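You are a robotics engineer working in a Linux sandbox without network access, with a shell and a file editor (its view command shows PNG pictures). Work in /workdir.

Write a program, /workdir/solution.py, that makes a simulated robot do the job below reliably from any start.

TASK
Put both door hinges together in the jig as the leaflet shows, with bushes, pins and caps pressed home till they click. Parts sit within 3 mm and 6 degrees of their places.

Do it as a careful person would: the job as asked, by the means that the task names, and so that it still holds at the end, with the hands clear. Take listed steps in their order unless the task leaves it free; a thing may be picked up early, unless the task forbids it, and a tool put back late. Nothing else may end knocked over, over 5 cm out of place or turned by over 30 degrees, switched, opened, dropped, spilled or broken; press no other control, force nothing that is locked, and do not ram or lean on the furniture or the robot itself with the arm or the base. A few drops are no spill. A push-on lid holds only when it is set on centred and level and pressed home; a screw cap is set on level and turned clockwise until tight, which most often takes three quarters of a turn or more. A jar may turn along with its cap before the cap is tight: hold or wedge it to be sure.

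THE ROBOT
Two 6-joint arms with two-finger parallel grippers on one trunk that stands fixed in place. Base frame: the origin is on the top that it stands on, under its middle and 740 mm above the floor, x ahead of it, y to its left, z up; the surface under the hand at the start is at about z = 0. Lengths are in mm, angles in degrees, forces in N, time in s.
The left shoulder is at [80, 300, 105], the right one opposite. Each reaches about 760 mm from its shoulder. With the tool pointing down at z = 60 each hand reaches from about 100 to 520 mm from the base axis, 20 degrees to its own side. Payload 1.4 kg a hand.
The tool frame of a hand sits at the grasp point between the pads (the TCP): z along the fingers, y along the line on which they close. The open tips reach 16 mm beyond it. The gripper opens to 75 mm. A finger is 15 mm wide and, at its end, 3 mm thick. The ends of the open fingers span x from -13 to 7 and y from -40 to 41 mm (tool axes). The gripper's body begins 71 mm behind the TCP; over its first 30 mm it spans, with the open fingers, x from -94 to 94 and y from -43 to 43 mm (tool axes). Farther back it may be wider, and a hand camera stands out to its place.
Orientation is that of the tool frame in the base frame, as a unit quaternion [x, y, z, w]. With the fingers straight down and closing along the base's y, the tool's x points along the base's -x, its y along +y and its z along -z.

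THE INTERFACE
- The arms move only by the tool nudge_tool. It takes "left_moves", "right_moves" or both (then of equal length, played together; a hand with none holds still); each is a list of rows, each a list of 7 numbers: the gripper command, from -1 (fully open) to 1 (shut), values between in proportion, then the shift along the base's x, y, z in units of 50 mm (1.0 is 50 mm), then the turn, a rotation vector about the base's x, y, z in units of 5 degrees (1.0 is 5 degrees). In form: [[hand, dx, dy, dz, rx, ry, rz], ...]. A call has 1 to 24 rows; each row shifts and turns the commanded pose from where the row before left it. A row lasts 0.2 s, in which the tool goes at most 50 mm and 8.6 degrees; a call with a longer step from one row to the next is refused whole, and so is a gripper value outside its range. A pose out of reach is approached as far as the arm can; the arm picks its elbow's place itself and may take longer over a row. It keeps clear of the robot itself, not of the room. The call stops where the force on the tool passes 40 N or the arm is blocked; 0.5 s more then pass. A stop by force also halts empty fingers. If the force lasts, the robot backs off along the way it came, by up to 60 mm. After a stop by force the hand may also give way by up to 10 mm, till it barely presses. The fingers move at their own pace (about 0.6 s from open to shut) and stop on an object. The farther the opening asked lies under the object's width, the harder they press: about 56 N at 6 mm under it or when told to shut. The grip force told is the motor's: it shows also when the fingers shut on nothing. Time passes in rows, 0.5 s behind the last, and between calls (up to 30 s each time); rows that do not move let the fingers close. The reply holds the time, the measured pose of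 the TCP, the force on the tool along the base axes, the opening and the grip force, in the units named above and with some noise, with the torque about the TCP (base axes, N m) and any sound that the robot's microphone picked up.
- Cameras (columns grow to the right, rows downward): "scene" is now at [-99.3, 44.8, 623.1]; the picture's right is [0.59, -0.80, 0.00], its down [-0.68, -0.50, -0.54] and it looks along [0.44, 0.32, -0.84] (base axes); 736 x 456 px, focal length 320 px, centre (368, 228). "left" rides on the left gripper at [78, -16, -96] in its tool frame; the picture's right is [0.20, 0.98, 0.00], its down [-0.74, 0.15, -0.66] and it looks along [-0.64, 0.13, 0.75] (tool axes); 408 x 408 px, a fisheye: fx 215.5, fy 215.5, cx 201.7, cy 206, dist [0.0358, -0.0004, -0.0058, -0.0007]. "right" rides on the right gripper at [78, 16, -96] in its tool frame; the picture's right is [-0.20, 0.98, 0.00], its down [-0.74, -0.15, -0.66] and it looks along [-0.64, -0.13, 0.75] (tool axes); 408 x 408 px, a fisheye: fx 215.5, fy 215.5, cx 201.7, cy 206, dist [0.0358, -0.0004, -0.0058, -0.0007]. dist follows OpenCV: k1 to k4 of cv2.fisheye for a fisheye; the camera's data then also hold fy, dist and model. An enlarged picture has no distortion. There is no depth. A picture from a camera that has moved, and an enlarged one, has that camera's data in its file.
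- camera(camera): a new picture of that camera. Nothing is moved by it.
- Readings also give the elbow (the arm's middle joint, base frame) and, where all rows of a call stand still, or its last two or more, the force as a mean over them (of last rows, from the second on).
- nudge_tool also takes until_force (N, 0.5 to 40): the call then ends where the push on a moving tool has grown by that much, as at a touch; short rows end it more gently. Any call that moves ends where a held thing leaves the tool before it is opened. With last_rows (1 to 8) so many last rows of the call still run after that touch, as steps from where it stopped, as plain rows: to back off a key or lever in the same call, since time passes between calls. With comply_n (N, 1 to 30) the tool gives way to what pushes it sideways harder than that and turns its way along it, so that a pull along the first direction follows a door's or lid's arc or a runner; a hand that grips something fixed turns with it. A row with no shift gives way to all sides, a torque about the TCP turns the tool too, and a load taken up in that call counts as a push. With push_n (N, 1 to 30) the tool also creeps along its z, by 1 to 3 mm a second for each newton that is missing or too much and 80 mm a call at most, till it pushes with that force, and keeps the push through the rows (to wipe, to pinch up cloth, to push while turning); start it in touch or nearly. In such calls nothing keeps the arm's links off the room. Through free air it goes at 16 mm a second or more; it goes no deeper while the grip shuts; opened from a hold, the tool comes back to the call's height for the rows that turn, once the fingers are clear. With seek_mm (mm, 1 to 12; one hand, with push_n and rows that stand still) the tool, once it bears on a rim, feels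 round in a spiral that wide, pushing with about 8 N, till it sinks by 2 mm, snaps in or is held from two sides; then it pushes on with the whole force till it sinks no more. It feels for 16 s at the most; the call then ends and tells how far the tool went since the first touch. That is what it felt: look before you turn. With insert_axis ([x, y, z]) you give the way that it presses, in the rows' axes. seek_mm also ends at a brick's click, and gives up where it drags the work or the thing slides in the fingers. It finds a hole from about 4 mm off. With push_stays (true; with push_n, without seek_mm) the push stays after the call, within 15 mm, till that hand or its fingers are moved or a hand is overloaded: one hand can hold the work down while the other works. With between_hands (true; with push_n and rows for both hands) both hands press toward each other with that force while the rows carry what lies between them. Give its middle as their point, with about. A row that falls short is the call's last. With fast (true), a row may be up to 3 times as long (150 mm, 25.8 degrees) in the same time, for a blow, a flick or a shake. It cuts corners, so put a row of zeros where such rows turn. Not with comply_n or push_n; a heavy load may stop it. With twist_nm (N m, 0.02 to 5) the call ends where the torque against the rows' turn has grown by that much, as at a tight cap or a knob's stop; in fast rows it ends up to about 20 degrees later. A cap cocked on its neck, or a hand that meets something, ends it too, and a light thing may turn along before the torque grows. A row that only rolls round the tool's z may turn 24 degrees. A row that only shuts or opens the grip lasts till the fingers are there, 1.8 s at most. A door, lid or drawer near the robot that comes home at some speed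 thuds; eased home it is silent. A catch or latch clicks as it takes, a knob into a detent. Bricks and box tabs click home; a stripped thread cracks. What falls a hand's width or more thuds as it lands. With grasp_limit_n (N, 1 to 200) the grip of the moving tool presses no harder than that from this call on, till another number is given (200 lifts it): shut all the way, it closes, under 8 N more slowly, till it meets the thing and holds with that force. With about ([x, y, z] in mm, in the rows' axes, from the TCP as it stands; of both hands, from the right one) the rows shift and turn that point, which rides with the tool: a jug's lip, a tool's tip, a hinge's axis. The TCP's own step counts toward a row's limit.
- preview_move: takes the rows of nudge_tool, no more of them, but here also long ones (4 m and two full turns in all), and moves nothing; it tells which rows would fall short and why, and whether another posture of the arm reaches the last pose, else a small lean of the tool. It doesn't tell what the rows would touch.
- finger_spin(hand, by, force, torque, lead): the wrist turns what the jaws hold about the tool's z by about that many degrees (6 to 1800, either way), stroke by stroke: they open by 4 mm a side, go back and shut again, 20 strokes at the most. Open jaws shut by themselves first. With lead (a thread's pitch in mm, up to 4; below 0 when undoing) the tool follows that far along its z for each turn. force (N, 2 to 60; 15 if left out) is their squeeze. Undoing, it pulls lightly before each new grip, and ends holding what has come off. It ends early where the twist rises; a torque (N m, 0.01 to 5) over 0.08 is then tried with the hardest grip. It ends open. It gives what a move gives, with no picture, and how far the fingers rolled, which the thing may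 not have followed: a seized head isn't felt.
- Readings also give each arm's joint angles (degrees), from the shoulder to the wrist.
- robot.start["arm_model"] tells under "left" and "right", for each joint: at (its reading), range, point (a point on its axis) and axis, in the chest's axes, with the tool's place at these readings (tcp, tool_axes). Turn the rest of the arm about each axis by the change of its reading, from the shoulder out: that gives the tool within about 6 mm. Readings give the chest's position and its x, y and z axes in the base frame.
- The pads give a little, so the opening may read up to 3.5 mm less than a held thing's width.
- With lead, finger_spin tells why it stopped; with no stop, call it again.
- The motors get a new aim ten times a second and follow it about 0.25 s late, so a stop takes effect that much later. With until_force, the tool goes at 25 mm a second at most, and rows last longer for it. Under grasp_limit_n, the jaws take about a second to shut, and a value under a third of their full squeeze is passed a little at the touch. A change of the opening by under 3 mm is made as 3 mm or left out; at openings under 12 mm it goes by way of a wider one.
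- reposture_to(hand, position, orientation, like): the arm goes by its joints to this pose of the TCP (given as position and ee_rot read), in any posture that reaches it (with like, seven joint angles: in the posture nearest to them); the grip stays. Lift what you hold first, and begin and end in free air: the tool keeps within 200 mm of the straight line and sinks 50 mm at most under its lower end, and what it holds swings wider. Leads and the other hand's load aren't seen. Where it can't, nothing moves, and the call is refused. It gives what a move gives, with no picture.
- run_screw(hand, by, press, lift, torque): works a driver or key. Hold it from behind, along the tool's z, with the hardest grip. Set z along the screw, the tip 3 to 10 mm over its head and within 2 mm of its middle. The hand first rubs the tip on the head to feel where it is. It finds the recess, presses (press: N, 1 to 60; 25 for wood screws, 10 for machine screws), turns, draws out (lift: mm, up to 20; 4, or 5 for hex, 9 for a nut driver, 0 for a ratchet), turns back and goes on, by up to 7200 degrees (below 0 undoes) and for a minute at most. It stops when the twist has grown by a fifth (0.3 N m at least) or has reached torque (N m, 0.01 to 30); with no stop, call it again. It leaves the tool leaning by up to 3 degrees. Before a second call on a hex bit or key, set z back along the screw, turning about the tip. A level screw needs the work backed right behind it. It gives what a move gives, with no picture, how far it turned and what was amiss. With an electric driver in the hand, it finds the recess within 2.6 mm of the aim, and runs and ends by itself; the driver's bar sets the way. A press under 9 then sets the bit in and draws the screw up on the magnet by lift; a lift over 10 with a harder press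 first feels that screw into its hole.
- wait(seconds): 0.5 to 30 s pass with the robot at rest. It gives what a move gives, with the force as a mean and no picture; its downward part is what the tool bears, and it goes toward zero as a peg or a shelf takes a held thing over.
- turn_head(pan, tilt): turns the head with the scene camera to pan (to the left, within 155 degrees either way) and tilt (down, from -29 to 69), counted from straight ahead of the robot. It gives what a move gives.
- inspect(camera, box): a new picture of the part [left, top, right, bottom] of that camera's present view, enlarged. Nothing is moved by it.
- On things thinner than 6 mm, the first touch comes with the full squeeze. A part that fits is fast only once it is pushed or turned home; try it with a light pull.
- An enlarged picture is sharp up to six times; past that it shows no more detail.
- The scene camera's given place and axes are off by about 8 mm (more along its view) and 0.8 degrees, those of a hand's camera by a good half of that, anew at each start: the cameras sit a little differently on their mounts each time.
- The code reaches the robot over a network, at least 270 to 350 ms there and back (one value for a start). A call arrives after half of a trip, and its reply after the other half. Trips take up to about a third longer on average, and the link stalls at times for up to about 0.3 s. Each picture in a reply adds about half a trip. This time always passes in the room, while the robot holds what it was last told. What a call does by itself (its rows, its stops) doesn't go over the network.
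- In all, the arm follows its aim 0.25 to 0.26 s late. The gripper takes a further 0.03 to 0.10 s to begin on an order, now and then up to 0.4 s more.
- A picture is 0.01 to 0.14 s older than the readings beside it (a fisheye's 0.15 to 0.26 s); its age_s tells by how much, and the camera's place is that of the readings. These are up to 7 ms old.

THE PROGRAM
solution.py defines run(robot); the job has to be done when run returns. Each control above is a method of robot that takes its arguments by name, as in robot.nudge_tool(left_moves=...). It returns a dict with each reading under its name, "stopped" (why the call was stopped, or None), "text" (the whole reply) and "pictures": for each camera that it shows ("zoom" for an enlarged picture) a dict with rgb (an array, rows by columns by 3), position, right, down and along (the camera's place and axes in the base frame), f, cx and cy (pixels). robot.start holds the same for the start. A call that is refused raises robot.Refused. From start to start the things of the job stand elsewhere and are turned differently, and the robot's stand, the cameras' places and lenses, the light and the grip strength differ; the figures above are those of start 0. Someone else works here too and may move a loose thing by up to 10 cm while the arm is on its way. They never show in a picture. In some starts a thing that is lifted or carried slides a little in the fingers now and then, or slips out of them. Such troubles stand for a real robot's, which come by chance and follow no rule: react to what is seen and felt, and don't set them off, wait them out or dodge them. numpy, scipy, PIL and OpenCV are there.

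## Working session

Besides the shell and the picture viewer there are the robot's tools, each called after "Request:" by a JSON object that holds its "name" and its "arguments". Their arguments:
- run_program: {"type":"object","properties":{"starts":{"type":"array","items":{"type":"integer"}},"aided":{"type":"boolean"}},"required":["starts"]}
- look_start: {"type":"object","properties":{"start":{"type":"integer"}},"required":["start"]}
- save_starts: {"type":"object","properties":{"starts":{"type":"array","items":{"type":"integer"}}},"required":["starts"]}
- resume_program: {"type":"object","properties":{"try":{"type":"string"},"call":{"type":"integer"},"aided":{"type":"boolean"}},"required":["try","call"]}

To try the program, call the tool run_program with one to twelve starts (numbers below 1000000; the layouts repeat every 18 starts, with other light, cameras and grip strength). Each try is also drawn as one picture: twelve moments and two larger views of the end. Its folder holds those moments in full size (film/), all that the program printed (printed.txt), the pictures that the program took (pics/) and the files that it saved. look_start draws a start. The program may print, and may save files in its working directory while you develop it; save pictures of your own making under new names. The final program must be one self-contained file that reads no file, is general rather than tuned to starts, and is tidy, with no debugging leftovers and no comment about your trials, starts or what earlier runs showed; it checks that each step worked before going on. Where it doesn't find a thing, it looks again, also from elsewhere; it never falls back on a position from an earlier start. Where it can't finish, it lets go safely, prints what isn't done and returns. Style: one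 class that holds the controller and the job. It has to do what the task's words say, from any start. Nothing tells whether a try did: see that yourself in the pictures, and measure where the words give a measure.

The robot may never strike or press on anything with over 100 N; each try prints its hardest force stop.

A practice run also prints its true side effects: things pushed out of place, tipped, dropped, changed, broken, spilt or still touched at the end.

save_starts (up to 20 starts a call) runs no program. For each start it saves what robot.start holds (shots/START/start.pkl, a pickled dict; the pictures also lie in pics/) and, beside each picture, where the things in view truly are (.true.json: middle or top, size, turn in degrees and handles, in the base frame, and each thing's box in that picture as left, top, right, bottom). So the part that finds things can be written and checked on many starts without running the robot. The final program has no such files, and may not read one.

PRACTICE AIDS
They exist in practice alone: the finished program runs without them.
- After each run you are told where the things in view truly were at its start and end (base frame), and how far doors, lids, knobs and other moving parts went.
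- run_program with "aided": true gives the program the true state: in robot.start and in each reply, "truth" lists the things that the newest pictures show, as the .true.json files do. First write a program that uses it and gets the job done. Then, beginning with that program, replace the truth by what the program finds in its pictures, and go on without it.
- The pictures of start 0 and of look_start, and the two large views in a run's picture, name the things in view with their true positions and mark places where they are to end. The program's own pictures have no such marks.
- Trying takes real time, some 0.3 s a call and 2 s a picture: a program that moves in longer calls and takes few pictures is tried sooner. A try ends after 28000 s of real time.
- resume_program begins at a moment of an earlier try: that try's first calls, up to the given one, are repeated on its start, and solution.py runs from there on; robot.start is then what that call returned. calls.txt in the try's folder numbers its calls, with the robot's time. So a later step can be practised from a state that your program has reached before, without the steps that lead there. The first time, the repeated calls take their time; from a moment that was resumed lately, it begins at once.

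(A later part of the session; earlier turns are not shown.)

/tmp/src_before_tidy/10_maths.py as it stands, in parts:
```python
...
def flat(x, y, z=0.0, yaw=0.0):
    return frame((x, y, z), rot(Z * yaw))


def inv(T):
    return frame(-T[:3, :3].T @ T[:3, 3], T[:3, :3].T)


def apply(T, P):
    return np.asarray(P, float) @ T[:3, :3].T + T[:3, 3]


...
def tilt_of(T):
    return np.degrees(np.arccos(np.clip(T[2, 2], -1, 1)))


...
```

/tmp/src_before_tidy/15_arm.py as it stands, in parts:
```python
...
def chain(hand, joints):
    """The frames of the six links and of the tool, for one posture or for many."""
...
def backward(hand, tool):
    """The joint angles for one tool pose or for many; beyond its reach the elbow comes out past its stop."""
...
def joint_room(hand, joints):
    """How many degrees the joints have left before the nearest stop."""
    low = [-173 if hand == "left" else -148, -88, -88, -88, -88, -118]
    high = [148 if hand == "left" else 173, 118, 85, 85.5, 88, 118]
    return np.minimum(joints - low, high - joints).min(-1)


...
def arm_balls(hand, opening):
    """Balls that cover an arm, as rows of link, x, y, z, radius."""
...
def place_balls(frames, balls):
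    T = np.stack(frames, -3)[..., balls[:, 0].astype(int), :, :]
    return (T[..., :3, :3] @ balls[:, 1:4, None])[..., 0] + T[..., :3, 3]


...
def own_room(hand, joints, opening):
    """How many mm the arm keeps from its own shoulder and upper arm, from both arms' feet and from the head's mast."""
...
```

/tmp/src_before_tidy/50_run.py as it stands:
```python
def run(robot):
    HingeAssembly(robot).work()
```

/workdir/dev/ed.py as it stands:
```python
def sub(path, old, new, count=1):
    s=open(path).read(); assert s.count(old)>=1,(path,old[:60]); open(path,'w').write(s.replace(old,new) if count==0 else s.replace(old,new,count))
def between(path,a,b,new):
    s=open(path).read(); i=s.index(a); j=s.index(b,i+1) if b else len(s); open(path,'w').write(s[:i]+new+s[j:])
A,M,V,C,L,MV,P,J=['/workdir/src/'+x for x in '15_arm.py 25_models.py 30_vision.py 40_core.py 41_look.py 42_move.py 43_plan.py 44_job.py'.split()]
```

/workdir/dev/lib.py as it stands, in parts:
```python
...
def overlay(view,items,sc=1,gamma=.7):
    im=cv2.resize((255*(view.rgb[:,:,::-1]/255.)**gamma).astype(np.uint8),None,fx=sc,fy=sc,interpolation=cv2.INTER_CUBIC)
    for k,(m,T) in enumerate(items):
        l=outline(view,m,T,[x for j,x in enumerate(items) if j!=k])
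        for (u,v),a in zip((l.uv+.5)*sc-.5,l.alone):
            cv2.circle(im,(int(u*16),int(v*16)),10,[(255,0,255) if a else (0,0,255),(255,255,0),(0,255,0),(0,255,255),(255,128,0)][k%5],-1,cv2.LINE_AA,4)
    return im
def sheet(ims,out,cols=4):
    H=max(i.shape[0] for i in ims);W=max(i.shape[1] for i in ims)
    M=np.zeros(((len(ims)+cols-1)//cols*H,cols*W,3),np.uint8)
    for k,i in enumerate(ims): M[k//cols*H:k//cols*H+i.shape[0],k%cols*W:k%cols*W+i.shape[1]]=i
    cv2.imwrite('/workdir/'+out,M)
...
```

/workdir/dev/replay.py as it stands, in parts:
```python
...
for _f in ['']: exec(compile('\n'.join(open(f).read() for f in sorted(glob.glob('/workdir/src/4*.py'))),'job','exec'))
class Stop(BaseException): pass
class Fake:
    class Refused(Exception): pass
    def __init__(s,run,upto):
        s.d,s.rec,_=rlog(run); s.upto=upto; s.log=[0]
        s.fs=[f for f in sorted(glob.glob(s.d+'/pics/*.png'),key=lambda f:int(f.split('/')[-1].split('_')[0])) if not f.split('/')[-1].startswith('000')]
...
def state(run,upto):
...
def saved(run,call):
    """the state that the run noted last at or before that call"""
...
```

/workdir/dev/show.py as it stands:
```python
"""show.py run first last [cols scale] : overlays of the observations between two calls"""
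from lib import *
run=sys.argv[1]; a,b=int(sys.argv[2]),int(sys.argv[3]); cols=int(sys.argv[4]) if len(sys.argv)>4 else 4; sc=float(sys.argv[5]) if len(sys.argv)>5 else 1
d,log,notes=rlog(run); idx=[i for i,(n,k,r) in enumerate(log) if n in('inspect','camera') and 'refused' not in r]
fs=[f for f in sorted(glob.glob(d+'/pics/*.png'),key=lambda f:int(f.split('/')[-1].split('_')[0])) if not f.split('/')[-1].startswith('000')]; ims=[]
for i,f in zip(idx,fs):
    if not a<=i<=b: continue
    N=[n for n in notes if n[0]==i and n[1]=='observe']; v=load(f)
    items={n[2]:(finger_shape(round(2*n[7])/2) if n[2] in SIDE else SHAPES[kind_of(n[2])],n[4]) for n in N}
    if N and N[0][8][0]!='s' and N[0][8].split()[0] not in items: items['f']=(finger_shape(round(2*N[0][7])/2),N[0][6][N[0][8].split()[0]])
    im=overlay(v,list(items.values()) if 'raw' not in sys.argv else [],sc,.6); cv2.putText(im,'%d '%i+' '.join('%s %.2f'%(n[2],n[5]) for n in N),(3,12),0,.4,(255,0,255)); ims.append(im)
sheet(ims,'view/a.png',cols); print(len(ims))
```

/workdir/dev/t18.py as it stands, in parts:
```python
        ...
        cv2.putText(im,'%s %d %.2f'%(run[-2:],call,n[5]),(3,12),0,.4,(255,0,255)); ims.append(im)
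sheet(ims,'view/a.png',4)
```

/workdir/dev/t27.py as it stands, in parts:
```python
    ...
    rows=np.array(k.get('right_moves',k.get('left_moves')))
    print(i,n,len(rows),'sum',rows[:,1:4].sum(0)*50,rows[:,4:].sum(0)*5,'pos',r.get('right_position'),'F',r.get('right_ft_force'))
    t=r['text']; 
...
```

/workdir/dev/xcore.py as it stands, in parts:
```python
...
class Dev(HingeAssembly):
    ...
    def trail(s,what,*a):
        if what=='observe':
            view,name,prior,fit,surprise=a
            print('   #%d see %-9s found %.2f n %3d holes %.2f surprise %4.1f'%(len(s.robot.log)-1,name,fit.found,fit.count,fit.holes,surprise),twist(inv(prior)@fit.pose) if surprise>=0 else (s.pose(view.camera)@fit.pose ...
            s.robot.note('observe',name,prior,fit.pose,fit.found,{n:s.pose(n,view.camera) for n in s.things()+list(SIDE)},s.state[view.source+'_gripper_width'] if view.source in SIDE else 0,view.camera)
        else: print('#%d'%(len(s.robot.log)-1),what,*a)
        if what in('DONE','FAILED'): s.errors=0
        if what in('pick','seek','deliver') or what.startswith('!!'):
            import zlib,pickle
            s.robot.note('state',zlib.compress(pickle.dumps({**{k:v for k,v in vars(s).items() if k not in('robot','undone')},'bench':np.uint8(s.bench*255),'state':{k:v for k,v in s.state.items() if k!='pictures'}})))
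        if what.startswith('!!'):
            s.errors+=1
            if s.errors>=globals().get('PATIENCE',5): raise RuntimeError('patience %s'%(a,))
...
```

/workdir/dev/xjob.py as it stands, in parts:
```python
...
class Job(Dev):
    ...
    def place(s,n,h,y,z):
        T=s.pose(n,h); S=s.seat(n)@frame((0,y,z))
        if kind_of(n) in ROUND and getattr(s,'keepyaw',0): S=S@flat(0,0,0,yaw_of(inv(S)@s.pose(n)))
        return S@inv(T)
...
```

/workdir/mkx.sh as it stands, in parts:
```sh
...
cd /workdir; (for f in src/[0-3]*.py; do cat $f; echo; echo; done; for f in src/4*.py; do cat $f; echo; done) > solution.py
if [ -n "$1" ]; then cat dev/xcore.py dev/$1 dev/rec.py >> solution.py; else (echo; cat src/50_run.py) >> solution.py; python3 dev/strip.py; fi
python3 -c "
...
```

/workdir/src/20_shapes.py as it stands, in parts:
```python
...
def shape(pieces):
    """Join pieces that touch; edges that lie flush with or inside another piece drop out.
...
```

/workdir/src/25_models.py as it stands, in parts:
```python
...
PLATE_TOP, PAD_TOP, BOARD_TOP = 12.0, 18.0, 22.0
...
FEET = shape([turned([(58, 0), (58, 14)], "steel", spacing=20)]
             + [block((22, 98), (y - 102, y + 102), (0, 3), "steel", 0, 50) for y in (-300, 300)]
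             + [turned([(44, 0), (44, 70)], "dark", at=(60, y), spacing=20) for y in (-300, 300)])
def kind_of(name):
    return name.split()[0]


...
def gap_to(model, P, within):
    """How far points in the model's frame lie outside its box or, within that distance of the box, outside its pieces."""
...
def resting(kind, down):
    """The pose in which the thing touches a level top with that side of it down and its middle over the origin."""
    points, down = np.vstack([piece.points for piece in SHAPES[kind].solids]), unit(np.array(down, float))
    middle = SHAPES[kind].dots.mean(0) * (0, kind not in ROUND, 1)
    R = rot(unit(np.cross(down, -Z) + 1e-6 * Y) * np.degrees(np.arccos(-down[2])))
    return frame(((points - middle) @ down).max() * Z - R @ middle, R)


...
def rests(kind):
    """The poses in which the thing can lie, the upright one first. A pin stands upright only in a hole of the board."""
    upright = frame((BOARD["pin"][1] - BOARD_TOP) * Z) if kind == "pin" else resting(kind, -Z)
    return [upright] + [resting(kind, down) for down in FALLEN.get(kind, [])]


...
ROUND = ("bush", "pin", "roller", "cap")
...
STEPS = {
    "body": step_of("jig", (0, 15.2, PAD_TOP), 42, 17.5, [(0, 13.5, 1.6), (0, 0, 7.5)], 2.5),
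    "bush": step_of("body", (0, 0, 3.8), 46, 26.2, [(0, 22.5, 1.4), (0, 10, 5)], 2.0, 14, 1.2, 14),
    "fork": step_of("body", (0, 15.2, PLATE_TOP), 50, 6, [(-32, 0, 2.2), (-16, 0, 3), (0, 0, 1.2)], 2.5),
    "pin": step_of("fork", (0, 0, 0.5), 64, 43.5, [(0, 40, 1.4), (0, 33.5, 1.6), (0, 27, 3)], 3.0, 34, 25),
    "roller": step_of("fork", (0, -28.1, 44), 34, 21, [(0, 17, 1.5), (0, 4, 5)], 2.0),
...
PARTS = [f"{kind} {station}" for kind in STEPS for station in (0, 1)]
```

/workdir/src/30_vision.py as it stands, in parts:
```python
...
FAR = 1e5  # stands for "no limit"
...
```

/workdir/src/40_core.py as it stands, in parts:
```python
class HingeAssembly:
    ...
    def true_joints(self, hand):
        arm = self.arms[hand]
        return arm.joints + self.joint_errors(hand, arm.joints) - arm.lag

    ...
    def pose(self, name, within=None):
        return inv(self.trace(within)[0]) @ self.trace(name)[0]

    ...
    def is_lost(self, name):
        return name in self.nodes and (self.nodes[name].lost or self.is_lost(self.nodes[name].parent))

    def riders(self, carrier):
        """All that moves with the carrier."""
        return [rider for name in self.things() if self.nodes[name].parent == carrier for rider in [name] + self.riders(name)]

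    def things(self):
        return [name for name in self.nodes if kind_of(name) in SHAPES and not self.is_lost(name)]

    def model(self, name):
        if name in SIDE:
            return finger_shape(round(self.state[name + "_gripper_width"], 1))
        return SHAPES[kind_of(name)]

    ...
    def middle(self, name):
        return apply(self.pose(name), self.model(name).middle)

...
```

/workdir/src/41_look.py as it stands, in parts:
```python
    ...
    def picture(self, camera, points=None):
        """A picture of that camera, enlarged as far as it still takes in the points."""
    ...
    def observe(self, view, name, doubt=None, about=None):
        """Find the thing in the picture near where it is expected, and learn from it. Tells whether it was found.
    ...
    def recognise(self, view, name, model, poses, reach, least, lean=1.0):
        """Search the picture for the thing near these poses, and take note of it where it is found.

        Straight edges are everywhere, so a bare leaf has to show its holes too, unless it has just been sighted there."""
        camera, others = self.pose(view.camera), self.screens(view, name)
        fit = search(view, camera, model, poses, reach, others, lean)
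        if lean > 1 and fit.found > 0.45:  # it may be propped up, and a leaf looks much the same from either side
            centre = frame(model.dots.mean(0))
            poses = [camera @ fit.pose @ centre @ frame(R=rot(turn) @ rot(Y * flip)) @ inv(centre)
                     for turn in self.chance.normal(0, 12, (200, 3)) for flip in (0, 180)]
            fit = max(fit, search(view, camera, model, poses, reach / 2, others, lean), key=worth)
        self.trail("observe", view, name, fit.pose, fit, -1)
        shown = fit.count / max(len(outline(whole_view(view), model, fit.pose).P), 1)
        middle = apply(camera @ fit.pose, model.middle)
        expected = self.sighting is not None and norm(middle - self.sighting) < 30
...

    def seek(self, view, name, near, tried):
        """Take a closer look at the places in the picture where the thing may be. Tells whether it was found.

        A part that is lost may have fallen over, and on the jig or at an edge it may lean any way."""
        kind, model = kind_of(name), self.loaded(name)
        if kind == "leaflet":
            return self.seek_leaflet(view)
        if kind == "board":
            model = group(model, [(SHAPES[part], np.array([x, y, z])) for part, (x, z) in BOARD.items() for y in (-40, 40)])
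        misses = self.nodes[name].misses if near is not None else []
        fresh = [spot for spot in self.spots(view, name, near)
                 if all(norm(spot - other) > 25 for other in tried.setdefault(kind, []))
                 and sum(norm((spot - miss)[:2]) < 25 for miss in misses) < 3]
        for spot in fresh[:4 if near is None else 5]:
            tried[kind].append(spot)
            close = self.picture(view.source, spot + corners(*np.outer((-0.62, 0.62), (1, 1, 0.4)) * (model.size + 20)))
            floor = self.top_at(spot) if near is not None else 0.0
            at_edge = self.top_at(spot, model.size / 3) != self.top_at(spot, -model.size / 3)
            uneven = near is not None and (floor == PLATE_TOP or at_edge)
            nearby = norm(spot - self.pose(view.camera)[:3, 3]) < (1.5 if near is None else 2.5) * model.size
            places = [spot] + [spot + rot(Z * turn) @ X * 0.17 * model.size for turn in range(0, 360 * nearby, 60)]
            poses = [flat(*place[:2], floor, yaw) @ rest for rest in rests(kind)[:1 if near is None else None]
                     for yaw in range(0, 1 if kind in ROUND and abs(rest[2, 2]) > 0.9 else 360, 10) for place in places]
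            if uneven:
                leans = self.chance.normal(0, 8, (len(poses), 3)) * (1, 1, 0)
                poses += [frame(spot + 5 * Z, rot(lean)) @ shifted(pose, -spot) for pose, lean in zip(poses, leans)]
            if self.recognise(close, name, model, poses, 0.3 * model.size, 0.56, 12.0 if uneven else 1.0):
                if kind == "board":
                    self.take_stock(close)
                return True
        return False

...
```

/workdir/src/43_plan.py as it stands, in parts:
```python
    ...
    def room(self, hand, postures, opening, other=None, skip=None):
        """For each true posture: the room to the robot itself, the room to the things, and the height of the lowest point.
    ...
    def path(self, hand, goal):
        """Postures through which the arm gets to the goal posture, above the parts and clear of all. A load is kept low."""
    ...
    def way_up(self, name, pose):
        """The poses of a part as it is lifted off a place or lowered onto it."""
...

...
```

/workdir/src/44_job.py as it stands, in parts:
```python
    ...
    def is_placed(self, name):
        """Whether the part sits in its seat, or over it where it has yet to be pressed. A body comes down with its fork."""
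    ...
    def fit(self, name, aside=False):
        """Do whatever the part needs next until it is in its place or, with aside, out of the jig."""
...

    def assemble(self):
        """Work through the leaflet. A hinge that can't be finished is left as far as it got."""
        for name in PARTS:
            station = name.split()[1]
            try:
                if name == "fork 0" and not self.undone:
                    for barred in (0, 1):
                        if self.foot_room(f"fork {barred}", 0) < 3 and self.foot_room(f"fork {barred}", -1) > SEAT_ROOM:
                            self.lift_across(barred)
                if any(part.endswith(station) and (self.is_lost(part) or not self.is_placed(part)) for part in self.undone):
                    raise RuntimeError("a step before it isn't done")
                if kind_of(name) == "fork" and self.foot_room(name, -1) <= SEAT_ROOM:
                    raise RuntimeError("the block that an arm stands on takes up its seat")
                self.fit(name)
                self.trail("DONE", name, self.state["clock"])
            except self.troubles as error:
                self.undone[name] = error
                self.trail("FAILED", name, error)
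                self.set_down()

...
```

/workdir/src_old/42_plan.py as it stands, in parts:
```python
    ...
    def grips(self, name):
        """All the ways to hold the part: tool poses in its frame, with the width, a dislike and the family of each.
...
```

```bash
cd /workdir && cp -r src src_052 && python3 - <<'E'
exec(open('dev/ed.py').read())
sub(L,'''        if lean > 1 and fit.found > 0.45:  # it may be propped up''','''        if lean > 1 and fit.found > 0.36:  # it may be propped up''')
sub(L,'''        A part that is lost may have fallen over, and on the jig or at an edge it may lean any way."""''',
'''        A part that is lost may have fallen over. On the jig, at an edge or against another thing it may lean any way."""''')
sub(L,'''            uneven = near is not None and (floor == PLATE_TOP or at_edge)
''','''            crowded = near is not None and kind not in ROUND and self.is_crowded(close, name, spot)
            uneven = crowded or near is not None and (floor == PLATE_TOP or at_edge)
''')
sub(L,'''            if self.recognise(close, name, model, poses, 0.3 * model.size, 0.56, 12.0 if uneven else 1.0):
''','''            poses += [flat(*spot[:2], floor, self.chance.uniform(0, 360)) @ resting(kind, down)
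                      for down in self.chance.normal(size=(600 * crowded, 3))]
            if self.recognise(close, name, model, poses, 0.3 * model.size, 0.56, 12.0 if uneven else 1.0):
''')
sub(L,'''    def seek(self, view, name, near, tried):
''','''    def is_crowded(self, view, name, spot):
        """Whether a leaf that fell there may lean on something tall. The loose leaves that it may have shoved are observed."""
        gaps = {other: gap_to(self.model(other), apply(inv(self.pose(other)), spot[None]), FAR)[0]
                for other in self.things() if other not in (name, "jig", *self.riders(name))}
        for other, gap in gaps.items():
            if gap < 55 and kind_of(other) in ("body", "fork") and self.nodes[other].parent is None:
                any(self.observe(view, other, doubt) for doubt in ((4, 4, 0.5, 1, 1, 6), (14, 14, 0.5, 1, 1, 25)))
        return min(gap_to(FEET, spot[None], FAR)[0], *gaps.values()) < 45

    def seek(self, view, name, near, tried):
''')
sub(J,'''        """Work through the leaflet. A hinge that can't be finished is left as far as it got."""
        for name in PARTS:
            station = name.split()[1]
            try:
''','''        """Work through the leaflet. A part that fails gets another try after its twin, and a last one at the end."""
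        order = [f"{kind} {station}" for kind in STEPS for station in (0, 1, 0)] + PARTS
        for k, name in enumerate(order):
            if name in order[:k] and not self.is_missing(name):
                continue
            del self.nodes[name].misses[1:]
            try:
''')
sub(J,'''                if any(part.endswith(station) and (self.is_lost(part) or not self.is_placed(part)) for part in self.undone):
''','''                if any(part[-1] == name[-1] and self.is_missing(part) for part in PARTS[:PARTS.index(name)]):
''')
sub(J,'''                self.fit(name)
                self.trail("DONE", name, self.state["clock"])
''','''                self.fit(name)
                self.undone.pop(name, None)
                self.trail("DONE", name, self.state["clock"])
''')
sub(J,'''    def assemble(self):
''','''    def is_missing(self, name):
        """Whether the part was given up before it got into its place."""
        return name in self.undone and (self.is_lost(name) or not self.is_placed(name))

    def assemble(self):
''')
E
cat > dev/t31.py <<'E'
"""replay the seeks of some runs with today's code: t31.py RUN[:call] ..."""
from replay import *
import re
ims=[]
for arg in sys.argv[1:]:
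    run,*only=arg.split(':'); txt=open('/workdir/runs/%s/log.txt'%run).read()
    for m in re.finditer(r'#(\d+) seek ((?:body|fork) \d)',txt):
        k,name=int(m[1]),m[2]
        if only and str(k) not in only[0].split(','): continue
        old=[]
        for l in txt[m.end():].split('\n')[1:]:
            o=re.match(r'\s+#(\d+) see %s\s+found ([\d.]+).*surprise -1'%name,l)
            if o and int(o[1])==k+len(old)+1: old.append(o[2])
            elif not l.startswith('   '): break
        c=saved(run,k); c.robot.log.pop(); rec=c.robot.rec; new=[]; seen=[]
        def trail(what,*a):
            if what=='observe' and a[1]==name: new.append('%.2f/%.2f'%(a[3].found,a[3].holes)); seen.append((a[0],a[3].pose))
            elif what=='observe': new.append('(%s %.2f)'%(a[1],a[3].found))
        c.trail=trail; c.sighting=None; t=time.time()
        try:
            view=c.picture(rec[k][1]['camera']); ok=c.seek(view,name,c.nodes[name].misses[0],{})
        except (AssertionError,Stop): ok='ran out'
        nxt=rec[k+len(old)+1][0] if k+len(old)+1<len(rec) else ''
        print(run[4:],k,name,'old',*old,'| new',*new,ok,(c.middle(name).round(),c.pose(name)[2,:3]) if ok is True else '','%.0fs'%(time.time()-t),flush=True)
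        if ok is True:
            im=overlay(seen[-1][0],[(c.model(name),seen[-1][1])],300/seen[-1][0].rgb.shape[1],.6); cv2.putText(im,'%s %d'%(run[9:],k),(3,12),0,.4,(255,0,255)); ims.append(im)
if ims: sheet(ims,os.environ.get('OUT','view/a.png'),6)
E
cd dev && (timeout 550 python3 t31.py 051_start109:62,69,83,90,97 051_start104 051_start105 051_start113 > /tmp/o1 2>&1 & OUT=view/b.png timeout 550 python3 t31.py 051_start110 051_start115 051_start121 051_start132 > /tmp/o2 2>&1; wait); cat /tmp/o1 /tmp/o2 | sed 's/array//g' | cut -c1-230
```

```text
Traceback (most recent call last):
  File "/workdir/dev/t31.py", line 15, in <module>
    c=saved(run,k); c.robot.log.pop(); rec=c.robot.rec; new=[]; seen=[]
  File "/workdir/dev/replay.py", line 41, in saved
    c=HingeAssembly(r); fresh={h:vars(a) for h,a in c.arms.items()}; vars(c).update(pickle.loads(zlib.decompress(blob))); c.bench=np.float32(c.bench)/255
                                                                                    ~~~~~~~~~~~~^^^^^^^^^^^^^^^^^^^^^^^
AttributeError: Can't get attribute 'Refused' on <module '__main__' from '/workdir/dev/t31.py'>
Traceback (most recent call last):
  File "/workdir/dev/t31.py", line 15, in <module>
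    c=saved(run,k); c.robot.log.pop(); rec=c.robot.rec; new=[]; seen=[]
  File "/workdir/dev/replay.py", line 41, in saved
    c=HingeAssembly(r); fresh={h:vars(a) for h,a in c.arms.items()}; vars(c).update(pickle.loads(zlib.decompress(blob))); c.bench=np.float32(c.bench)/255
                                                                                    ~~~~~~~~~~~~^^^^^^^^^^^^^^^^^^^^^^^
AttributeError: Can't get attribute 'Refused' on <module '__main__' from '/workdir/dev/t31.py'>
```

```bash
cd /workdir/dev && python3 - <<'E'
s=open('replay.py').read()
s=s.replace("class Stop(BaseException): pass\nclass Fake:\n    class Refused(Exception): pass\n","class Stop(BaseException): pass\nclass Refused(Exception): pass\nclass Fake:\n    Refused=Refused\n")
open('replay.py','w').write(s)
s=open('xcore.py').read()
s=s.replace("if k not in('robot','undone')","if k not in('robot','undone','troubles')"); open('xcore.py','w').write(s)
E
(timeout 550 python3 t31.py 051_start109:62,69,83,90,97 051_start104 051_start105 051_start113 > /tmp/o1 2>&1 & OUT=view/b.png timeout 550 python3 t31.py 051_start110 051_start115 051_start121 051_start132 > /tmp/o2 2>&1; wait); cat /tmp/o1 /tmp/o2 | sed 's/array//g' | cut -c1-230
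```

```text
start109 62 body 0 old 0.41 0.44 0.32 0.44 0.31 | new 0.43/0.25 (fork 1 0.78) 0.54/0.32 0.38/0.40 0.29/0.18 0.43/0.18 False  24s
start109 69 body 0 old 0.45 0.69 | new 0.55/0.33 (fork 1 0.79) 0.71/0.81 True (([182., 132.,  22.]), ([ 0. , -0.1,  1. ])) 15s
start109 83 body 0 old 0.51 0.64 0.36 0.25 0.59 | new (fork 1 0.70) 0.60/0.45 0.66/0.33 0.47/0.53 0.36/0.33 0.86/0.49 False  50s
start109 90 body 0 old 0.45 0.48 0.42 0.44 0.33 | new 0.45/0.20 0.48/0.33 0.49/0.33 0.44/0.33 0.33/0.28 False  18s
start109 97 body 0 old 0.44 0.60 0.65 0.42 0.70 | new 0.51/0.26 0.60/0.33 0.56/0.33 0.33/0.24 0.68/0.33 False  20s
start104 38 body 0 old 0.76 | new 0.76/0.70 True (([165., 109.,  22.]), ([-0.,  0.,  1.])) 8s
start104 101 body 1 old 0.75 | new 0.75/0.36 True (([362., 289.,  22.]), ([-0.,  0.,  1.])) 2s
start104 229 fork 0 old 0.85 | new 0.85/0.78 True (([301.,  91.,  32.]), ([-0., -0.,  1.])) 14s
start104 275 fork 1 old 0.86 | new 0.86/0.75 True (([345., -13.,  32.]), ([-0., -0.,  1.])) 14s
start105 38 body 0 old 0.71 | new 0.71/0.67 True (([260.,  58.,  22.]), ([0., 0., 1.])) 8s
start105 108 body 1 old 0.72 | new 0.72/0.51 True (([286.,  39.,  22.]), ([-0., -0.,  1.])) 1s
start105 232 fork 0 old 0.82 | new 0.82/0.71 True (([111., 131.,  32.]), ([-0.,  0.,  1.])) 14s
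start105 288 fork 1 old 0.74 | new 0.74/0.48 True (([ 137., -284.,   26.]), ([-0.89, -0.45,  0.01])) 26s
start105 299 fork 1 old 0.32 0.33 | new 0.47/0.22 0.33/0.32 0.33/0.25 ran out  23s
start113 42 body 0 old 0.84 | new (body 1 0.65) 0.84/0.67 True (([190.,  17.,  20.]), ([-0.01, -0.  ,  1.  ])) 10s
start113 102 body 1 old 0.66 0.19 0.61 0.40 0.25 | new 0.66/0.33 0.19/0.36 0.61/0.33 0.40/0.24 0.25/0.22 False  37s
start113 109 body 1 old 0.33 0.49 0.47 0.26 0.30 | new 0.33/0.10 0.49/0.06 0.47/0.08 0.26/0.20 0.30/0.22 False  15s
start113 116 body 1 old 0.30 0.44 0.27 0.21 0.71 | new 0.30/0.07 0.44/0.11 0.27/0.11 0.21/0.15 0.71/0.76 True (([452., 187.,  22.]), ([-0., -0.,  1.])) 9s
start113 258 fork 0 old 0.41 0.28 0.43 0.85 | new 0.41/0.08 0.28/0.61 0.43/0.15 0.85/0.65 True (([291.,  30.,  21.]), ([ 0.97, -0.26,  0.  ])) 69s
start110 40 body 0 old 0.80 | new 0.80/0.62 True (([192.,   6.,  22.]), ([-0.,  0.,  1.])) 1s
start110 100 body 1 old 0.45 0.66 | new 0.45/0.33 0.66/0.72 True (([379., 297.,  22.]), ([0., 0., 1.])) 19s
start110 124 body 1 old 0.36 0.80 | new 0.36/0.33 0.80/0.75 True (([415., 377.,  19.]), ([ 0.95,  0.32, -0.  ])) 16s
start110 144 body 1 old 0.72 | new 0.72/0.70 True (([424., 371.,  19.]), ([0.95, 0.32, 0.  ])) 9s
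start110 328 fork 0 old 0.51 0.78 | new 0.51/0.11 0.78/0.67 True (([444., 349.,  21.]), ([ 0.97, -0.26,  0.  ])) 33s
start115 45 body 0 old 0.43 0.82 | new 0.46/0.42 (fork 0 0.72) 0.82/0.83 True (([252.,  86.,  15.]), ([-0.  ,  0.23, -0.97])) 24s
start115 85 body 0 old 0.75 | new 0.75/0.33 True (([ 372., -181.,   19.]), ([-0.95,  0.32,  0.  ])) 7s
start115 169 body 1 old 0.60 0.60 0.89 0.54 0.40 | new (body 0 0.30) (body 0 0.35) (body 0 0.30) (body 0 0.35) 0.76/0.73 True (([213., 222.,  46.]), ([0.05, 0.33, 0.94])) 21s
start115 176 body 1 old 0.37 0.68 0.30 0.33 0.78 | new 0.44/0.50 (body 0 0.20) (body 0 0.23) (body 0 0.20) (body 0 0.30) 0.48/0.40 0.30/0.14 0.33/0.07 0.78/0.68 True (([243., 308.,  25.]), ([ 0.  ,  0.14, -0.99])) 22s
start121 48 body 0 old 0.71 | new (body 1 0.68) 0.71/0.65 True (([ 147., -436.,   22.]), ([0., 0., 1.])) 9s
start121 90 body 1 old 0.73 | new 0.73/0.48 True (([ 213., -456.,   22.]), ([0., 0., 1.])) 8s
start121 209 fork 0 old 0.75 | new 0.75/0.65 True (([ 264., -461.,   32.]), ([0., 0., 1.])) 14s
start121 251 fork 1 old 0.77 | new 0.77/0.60 True (([ 356., -374.,   32.]), ([-0., -0.,  1.])) 14s
start132 43 body 0 old 0.57 0.59 0.83 0.42 0.69 | new 0.57/0.10 0.59/0.36 0.83/0.33 0.57/0.55 0.70/0.56 True (([287.,  61.,  15.]), ([ 0.  ,  0.23, -0.97])) 52s
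start132 207 body 1 old 0.72 | new 0.72/0.47 True (([178., 115.,  22.]), ([-0.,  0.,  1.])) 8s
start132 340 fork 0 old 0.45 0.73 | new 0.45/0.39 0.74/0.61 True (([ 83., -15.,  21.]), ([-0.96, -0.27,  0.  ])) 42s
start132 398 fork 1 old | new 0.85/0.78 True (([ 219., -238.,   50.]), ([0.  , 0.99, 0.16])) 28s
```

View /workdir/view/b.png

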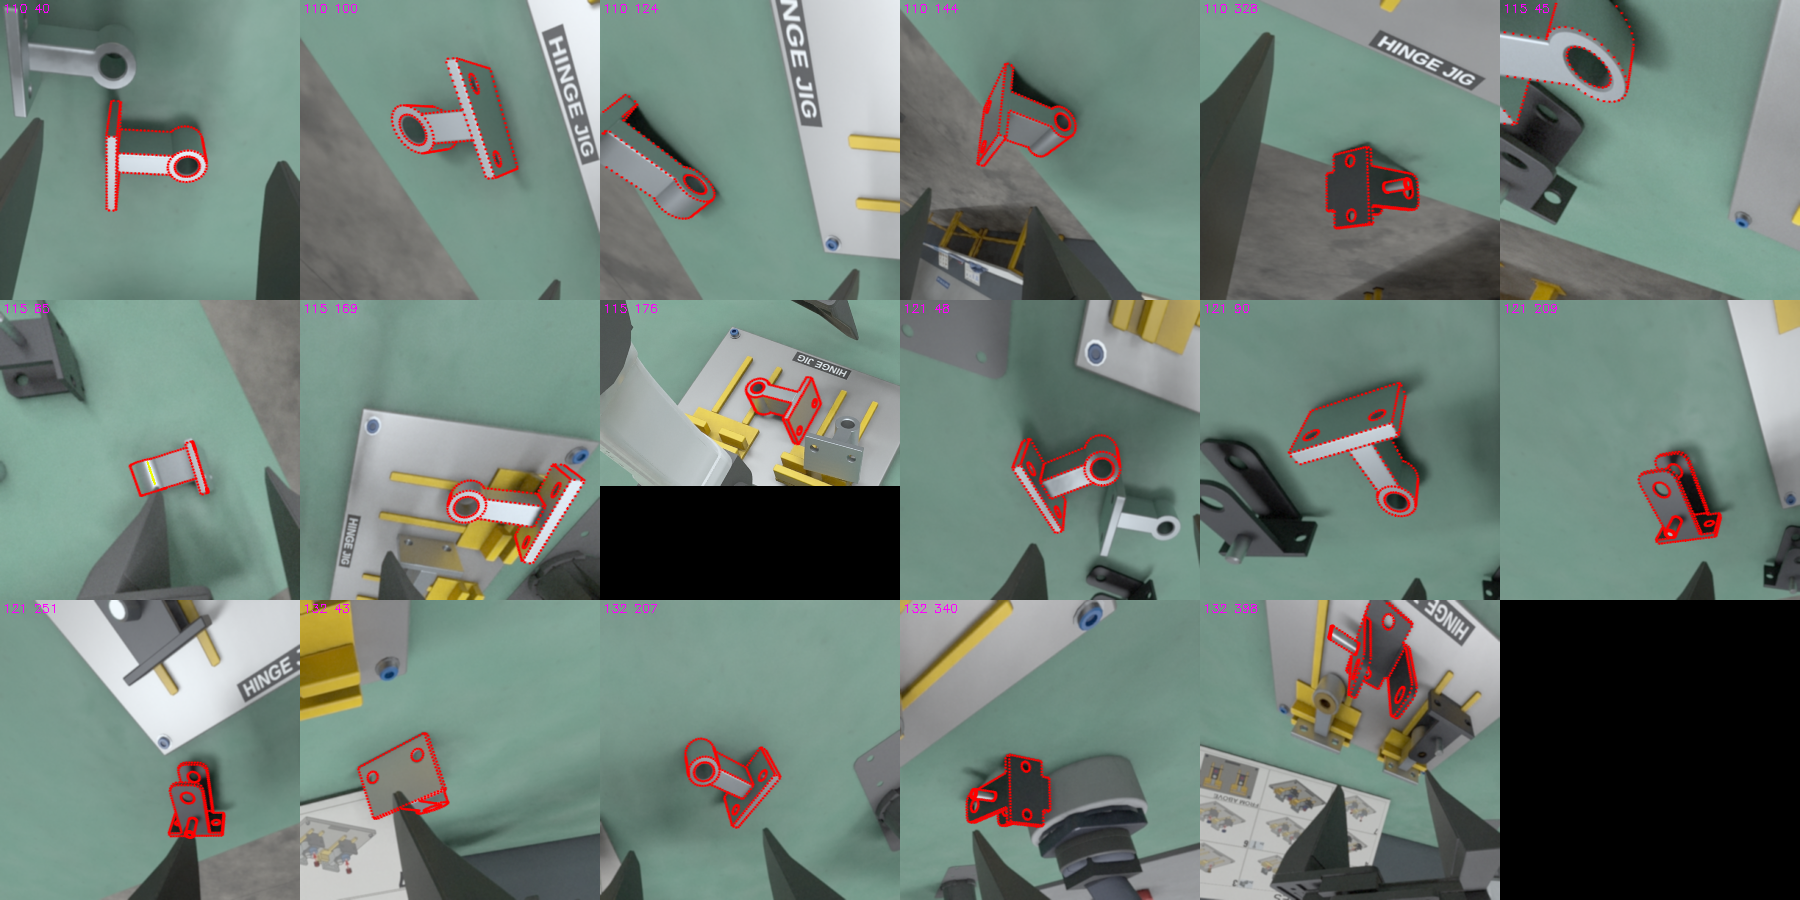

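```bash
cd /workdir && grep -vE "see (jig|left|right)|surprise -1" runs/051_start115/log.txt | sed -n '/#37 DROP/,/#133/p' | cut -c1-120 | head -64
```

```text
#37 DROPPED body 0 [225.83 221.12 103.76]
#38 !! body 0 the body 0 slipped out
#45 seek body 0
#51 pick body 0 left 1494.9156382092658 6.1 [  -0. -140.   -0.]
   #54 see body 0    found 0.68 n 226 holes 0.35 surprise 14.6 [ 2.32  2.34  2.44 -0.18 -2.12 -0.86]
   #56 see body 0    found 0.69 n 226 holes 0.44 surprise 40.8 [-1.67 -0.64 -0.82  0.04  1.14 -0.18]
   #56 see body 0    found 0.71 n 226 holes 0.38 surprise  0.7 [-1.75 -0.62 -0.75  0.1   1.63 -0.13]
#57 settle [-1.35  0.59 -2.01]
#58 settle [-1.17 -0.8  -0.96]
#59 settle [-0.6  -1.08 -0.95]
#60 settle [-0.61  2.07 -0.96]
#61 gripped 6.7 [ 0.09  1.58 -0.35 -0.16  0.04  0.19]
   #64 see body 0    found 0.63 n 211 holes 0.40 surprise 11.7 [ 0.64  0.76 -0.72  0.87 -1.59  0.04]
#64 deliver body 0
#71 pick body 0 right 29.055189235272795 6.1 [  0. -60.   0.]
#77 pick body 0 right 29.055167152687545 6.1 [  0. -60.   0.]
   #80 see body 0    found 0.76 n 202 holes 0.33 surprise  4.5 [  1.77 -14.84  -1.04   1.26  -0.55  -6.74]
   #82 see body 0    found 0.20 n 138 holes 0.33 surprise 27.0 [-1.52  2.59 -3.41  0.73 -0.27 -0.84]
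   #82 see body 0    found 0.41 n 196 holes 0.33 surprise  9.6 [-3.06  1.94 -6.79 -5.9  -0.81 -2.32]
#82 !! body 0 the body 0 isn't where it was
#85 seek body 0
#86 pick body 0 right 28.377872359297356 6.1 [  0. -60.   0.]
   #89 see body 0    found 0.71 n 209 holes 0.33 surprise  3.5 [ 2.34 -1.46  0.11  0.3  -0.46 -2.13]
   #91 see body 0    found 0.46 n 175 holes 0.33 surprise 12.6 [ 2.83  0.87 -1.43 -0.05 -0.63  0.19]
   #91 see body 0    found 0.63 n 177 holes 0.33 surprise  6.5 [-0.55 -6.66 -1.2  -0.28 -0.73 -4.31]
#92 settle [1.44 0.05 1.24]
#93 settle [ 2.17 -0.    0.42]
#94 settle [1.8  0.15 0.12]
#95 settle [1.5  0.43 0.18]
#96 gripped 6.7 [-0.15 -3.16  0.32 -0.19  0.23 -0.7 ]
   #99 see body 0    found 0.67 n 175 holes 0.25 surprise 29.3 [-1.64 -0.9  -1.67 -0.51 -1.05  1.27]
#99 deliver body 0
   #104 see body 0    found 0.67 n 172 holes 0.39 surprise 81.3 [-5.8   0.55  0.8  -0.01  0.08 -0.22]
   #104 see body 0    found 0.66 n 173 holes 0.36 surprise  2.9 [-5.73  0.51  0.89  0.11 -0.62 -0.04]
#104 off seat [-4.33  0.14 47.58] 1.2845321319846228 in hand [ 35.84 -49.53  22.88  -0.31  58.56  -1.12]
#105 settle [ 0.79  0.96 24.89]
#106 settle [ 1.1   0.86 24.89]
#106 !! body 0 the right hand met something
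#107 back away [-0.67 -3.4   2.  ]
   #110 see body 0    found 0.68 n 173 holes 0.32 surprise  2.6 [-0.76  0.35 -0.05  0.03  0.06  0.17]
#110 deliver body 0
   #113 see body 0    found 0.67 n 173 holes 0.36 surprise  0.9 [-0.46  0.22 -0.01  0.06  0.02  0.06]
#113 off seat [-0.63 -0.1  46.93] 0.5057480869752372 in hand [ 36.04 -49.38  22.7   -0.44  58.63  -1.22]
#114 settle [-0.12  2.8  24.88]
#115 settle [-0.49  3.35 24.02]
#115 !! body 0 the right hand met something
#116 back away [-0.67 -3.4   2.  ]
#118 back away [-1.31 -3.44  1.56]
   #121 see body 0    found 0.71 n 170 holes 0.49 surprise 31.3 [-3.69  0.72  0.92  0.13  1.77 -0.08]
   #121 see body 0    found 0.70 n 170 holes 0.38 surprise  1.3 [-3.72  0.51  0.5   0.47  4.49 -0.05]
#121 deliver body 0
   #124 see body 0    found 0.70 n 170 holes 0.24 surprise  1.9 [-0.63  0.19 -0.04  0.2  -0.04  0.02]
#124 off seat [ 1.57 -0.42 47.01] 0.6492769981359511 in hand [ 37.53 -48.98  19.3   -0.92  63.09  -0.91]
#125 settle [-1.01  3.12 24.25]
#126 settle [-0.01  2.77 23.98]
#126 !! body 0 the right hand met something
#127 back away [-0.67 -3.4   2.  ]
   #130 see body 0    found 0.55 n 168 holes 0.36 surprise 83.3 [-4.87  0.62  1.38  0.05  3.07  0.16]
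   #130 see body 0    found 0.73 n 170 holes 0.37 surprise  1.9 [-5.03 -0.06  1.32 -0.22  6.94  0.31]
#130 deliver body 0
#130 !! body 0 no place to put the body 0 down
   #132 see body 0    found 0.70 n 169 holes 0.34 surprise  0.6 [-0.06  0.    0.04 -0.08 -0.15  0.07]
#132 deliver body 0
#132 !! body 0 no place to put the body 0 down
```

```bash
cd /workdir/dev && cat > t32.py <<'E'
from replay import *
c=saved('051_start115',106); hand='right'; name='body 0'
print(c.pose(hand)[:3], c.state['right_ft_force'], c.state['stopped']); print(c.robot.rec[106][2]['text'][:200].replace('\n',' '))
J=c.true_joints(hand); print('room',c.room(hand,J[None],c.arms[hand].opening,c.true_joints('left')), 'left joints',c.true_joints('left'), 'rest', c.arms['left'].rest)
balls=arm_balls(hand,10); P=place_balls(chain(hand,J),balls); fb=arm_balls('left',75); Q=place_balls(chain('left',c.true_joints('left')),fb)
D=cdist(P,Q)-balls[:,4:5]-fb[:,4]; i,j=np.unravel_index(D.argmin(),D.shape); print('closest',D.min(),P[i],balls[i],Q[j],fb[j]); k=(P[:,2]-balls[:,4]).argsort()[:4]; print(np.c_[P[k],balls[k]])
c=saved('051_start115',130)
count=np.ones(1); grips=SimpleNamespace(pose=c.pose(hand,name)[None],width=c.arms[hand].width*count,dislike=0*count,family=0*count.astype(int))
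print('tilt',tilt_of(c.pose(name)),c.pose(hand,name)[:3])
for spot in ((372,-181),(300,-100),(350,0)):
  for gap in (0,21):
    out=[]
    for yaw in range(0,360,45):
        way=c.way_up(name,flat(*spot,gap,yaw)@rests('body')[0]); tools=np.array(way)@grips.pose[0]; post=backward(hand,tools)
        out.append((round(joint_room(hand,post).min()),*c.room(hand,post,16,skip=name).min(0)[:2].round()))
    print(spot,gap,np.array(out).astype(int).tolist())
E
python3 t32.py; python3 show.py 051_start115 99 124 5 .8 raw; sed -n '/^CELL/p;/^GRID/p' ../src/*.py
```

```text
[[ -0.    -1.     0.01 177.59]
 [ -0.48   0.01   0.88 240.11]
 [ -0.88  -0.    -0.48 105.89]] [-1.3, -8.5, 3.9] None
clock: 217.8 left_position: [56.6, 687.7, 141.5] left_ee_rot: [-0.683, 0.704, 0.135, 0.139] left_ft_force: [0.4, 0.8, 0.1] left_moment: [0.0, 0.0, 0.0] left_gripper_width: 14.7 left_grip_force: 0.0 le
room [[-4.16 26.61 61.82]] left joints [90.15 14.44 -5.7  55.93  0.2  -0.42] rest [90.   14.8  -6.99 57.19  0.   -0.  ]
closest 81.55639937540647 [171.75 250.71 100.12] [ 6.  0.  6. 12.  7.] [ 60. 300.  60.] [  0.   0.   0. -45.  40.]
[[  60.   -300.     15.      0.      0.      0.    -90.     40.  ]
 [  60.   -300.     60.      0.      0.      0.    -45.     40.  ]
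 [ 156.17  100.85   84.21    6.     86.     19.5  -112.     15.  ]
 [  65.36 -280.73  105.      1.      0.      0.      0.     34.  ]]
tilt 3.2168298638163537 [[-0.34  0.03  0.94  0.91]
 [ 0.01  1.   -0.02 49.17]
 [-0.94  0.   -0.34 41.19]]
(372, -181) 0 [[17, 59, -21], [9, 27, -21], [18, 68, -21], [-42, -168, -21], [-84, -339, -21], [-84, -339, 86], [-46, -199, -21], [18, 59, -21]]
(372, -181) 21 [[19, 68, 0], [12, 38, 0], [18, 68, 0], [-42, -178, 0], [-84, -339, 97], [-84, -339, 97], [-48, -210, 0], [18, 59, -16]]
(300, -100) 0 [[27, 89, -21], [4, 6, -21], [21, 75, -21], [-31, -108, -21], [-53, -213, -21], [-84, -339, -21], [-53, -228, -21], [-18, -100, -21]]
(300, -100) 21 [[27, 89, 0], [7, 19, 0], [24, 86, 0], [-31, -110, 0], [-53, -223, 0], [-84, -339, 0], [-56, -239, -20], [-18, -100, -1]]
(350, 0) 0 [[28, 104, -21], [27, 98, -21], [35, 132, -21], [-20, -95, -21], [-84, -339, 56], [-84, -339, 32], [-84, -339, 34], [-84, -339, -21]]
(350, 0) 21 [[28, 104, 0], [28, 105, -2], [36, 140, 0], [-22, -106, 0], [-84, -339, 96], [-84, -339, 40], [-84, -339, 94], [-84, -339, 129]]
6
CELL = 5.0  # the pitch of the bench's map
GRID = np.stack(np.meshgrid(np.arange(-450, 800, CELL), np.arange(-950, 950, CELL), 0, indexing="ij"), -1)[:, :, 0]
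```

View /workdir/view/a.png

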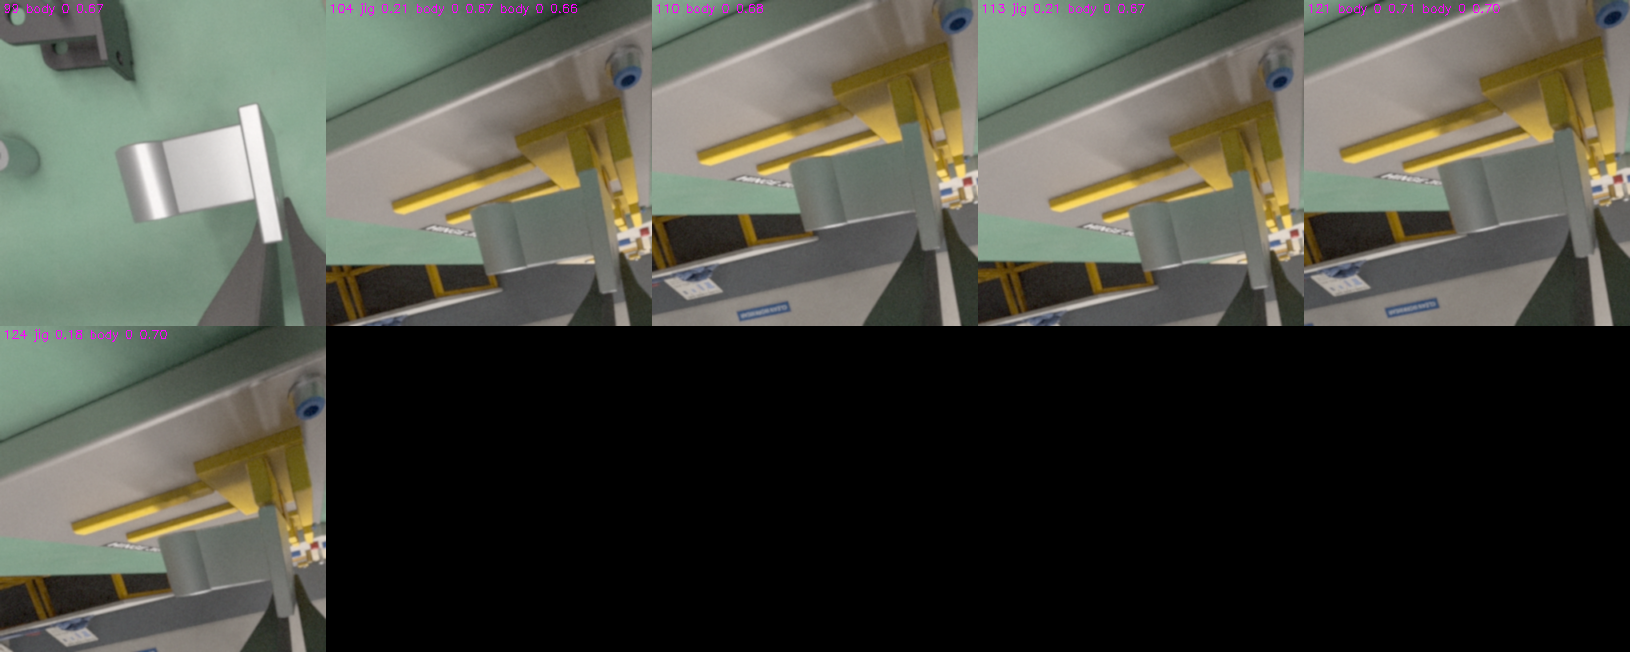

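```bash
cd /workdir/dev && cat > t33.py <<'E'
from replay import *
import re
for d in sorted(sum((glob.glob('/workdir/runs/%s_start*'%p) for p in sys.argv[1:]),[])):
    run=os.path.basename(d)
    if not os.path.exists(d+'/log.pkl'): continue
    txt=open(d+'/log.txt').read()
    for m in re.finditer(r'settle (\[.*\])\n#(\d+) !! (\w+ \d) the (\w+) hand met something',txt):
        k,name,hand=int(m[2]),m[3],m[4]; c=saved(run,k); T=c.pose(hand); J=c.true_joints(hand)
        balls=arm_balls(hand,c.arms[hand].opening); balls=balls[balls[:,0]>1]; P=place_balls(chain(hand,J),balls); low=(P[:,2]-balls[:,4]); i=low.argmin()
        big=balls[:,4]>10; j=np.where(big,low,1e3).argmin()
        gaps={n:(gap_to(c.model(n),apply(inv(c.pose(n)),P),100)-balls[:,4]) for n in c.things() if n!=c.arms[hand].load}
        n=min(gaps,key=lambda n:gaps[n].min()); b=gaps[n].argmin()
        print(run[4:],k,name,hand,'load' if c.arms[hand].load else '',m[1],'F',c.state[hand+'_ft_force'],'at',T[:3,3].round(),'x',T[:3,0].round(1),'z',T[:3,2].round(1),'| low %.0f'%low[j],balls[j].round().astype(int),'|',n,'%.0f'%gaps[n][b],balls[b].round().astype(int),'own %.0f'%own_room(hand,J,c.arms[hand].opening))
E
python3 t33.py 051 | cut -c1-260; sed -n '/^def arm_balls/,/^def place_balls/p;/^HAND/,/^def /p' ../src/15_arm.py
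```

```text
start106 138 body 0 left  [ 3.25 -3.77 10.69] F [-4.1, 2.1, 8.7] at [ 64. 569.  46.] x [ 0.5 -0.7  0.5] z [ 0.5 -0.1 -0.8] | low 40 [  6 -79  25 -73  21] | body 0 -6 [ 6  0 11 12  7] own 111
start106 155 body 0 left  [ 3.58 -4.86 11.31] F [-3.6, 2.2, 9.2] at [ 75. 568.  49.] x [ 0.5 -0.7  0.5] z [ 0.5 -0.2 -0.8] | low 44 [  6 -79  25 -73  21] | body 0 -6 [ 6  0 11 12  7] own 107
start108 170 body 1 left  [25.37 -0.98 28.98] F [4.0, 2.0, 13.9] at [442. 323.  57.] x [-0.1 -1.   0.2] z [ 0.  -0.2 -1. ] | low 93 [  6 -79  37 -73  21] | body 1 5 [ 6  0 23 12  7] own 206
start108 207 body 1 left  [ 5.51 25.41 30.4 ] F [-4.4, -2.3, 16.9] at [ 84. 558.  55.] x [0.9 0.2 0.4] z [ 0.4  0.2 -0.9] | low 60 [  6 -79  37 -73  21] | body 1 -9 [ 6  0 23 12  7] own 73
start110 137 body 1 left  [22.18 11.58 28.35] F [0.9, 4.8, 13.9] at [446. 381.  56.] x [ 0.5 -0.8  0.1] z [-0.  -0.2 -1. ] | low 93 [  6 -79 -37 -73  21] | body 1 3 [ 6  0 23 12  7] own 206
start110 229 body 1 left  [3.36 0.76 6.89] F [2.4, 3.1, 1.4] at [367. 320.  60.] x [-0.7  0.1 -0.7] z [ 0.5 -0.6 -0.6] | low 56 [   6   86  -20 -112   15] | body 1 1 [  6   0 -11  12   7] own 119
start110 256 body 1 left  [ 0.46  0.24 -9.5 ] F [1.3, -1.0, -0.6] at [ 296. -166.   31.] x [-0.9 -0.1  0.5] z [-0.3 -0.5 -0.8] | low 26 [  6 -79  25 -73  21] | body 1 -2 [  6   0 -11  12   7] own 184
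start115 106 body 0 right load [ 1.1   0.86 24.89] F [-1.3, -8.5, 3.9] at [178. 240. 106.] x [-0.  -0.5 -0.9] z [ 0.   0.9 -0.5] | low 69 [   6   86   20 -112   15] | jig 58 [ 6  0  1 12  7] own 81
start115 115 body 0 right load [-0.49  3.35 24.02] F [-2.5, -9.6, 3.9] at [176. 243. 105.] x [ 0.  -0.5 -0.9] z [ 0.   0.9 -0.5] | low 68 [   6   86   20 -112   15] | jig 57 [ 6  0  1 12  7] own 80
start115 126 body 0 right load [-0.01  2.77 23.98] F [-0.3, -6.9, 6.9] at [177. 243. 104.] x [ 0.  -0.4 -0.9] z [ 0.   0.9 -0.4] | low 56 [   6   86   20 -112   15] | jig 57 [ 6  0  1 12  7] own 80
def arm_balls(hand, opening):
    """Balls that cover an arm, as rows of link, x, y, z, radius."""
    w = opening / 2
    finger = [(0, 1, 12, 7), (6, 7, -29, 5), (-15, 4, -3, 6), (-37, 7, -18, 7), (-56, 9, -42, 10), (1, 13, -65, 15),
              (-40, 13, -68, 16), (-79, 15, -73, 21)]
    return np.array([(6, x, s * (y + w), z, r) for x, y, z, r in finger for s in (-1, 1)]
                    + [(6, x, s * 33, -86, 15) for x in (-7, -40, -70) for s in (-1, 1)]
                    + [(6, -44, 0, -125, 32), (6, 86, -19.5 * SIDE[hand], -112, 15), (6, 40, -10 * SIDE[hand], -118, 6),
                       (4, 0, 0, 36, 34), (4, 1, 0, 78, 24), (3, -3, 0, -8, 42), (3, 54, 0, 0, 34)]
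                    + [(2, x, 0, 60, 30) for x in (50, 100, 150, 200)] + [(2, 0, 0, 0, 44), (2, 10, 0, 45, 40)]
                    + [(1, 0, 0, z, 34) for z in (0, 55, 110, 165, 215)] + [(0, 0, 0, z, 40) for z in (-90, -45)], float)


def place_balls(frames, balls):
```

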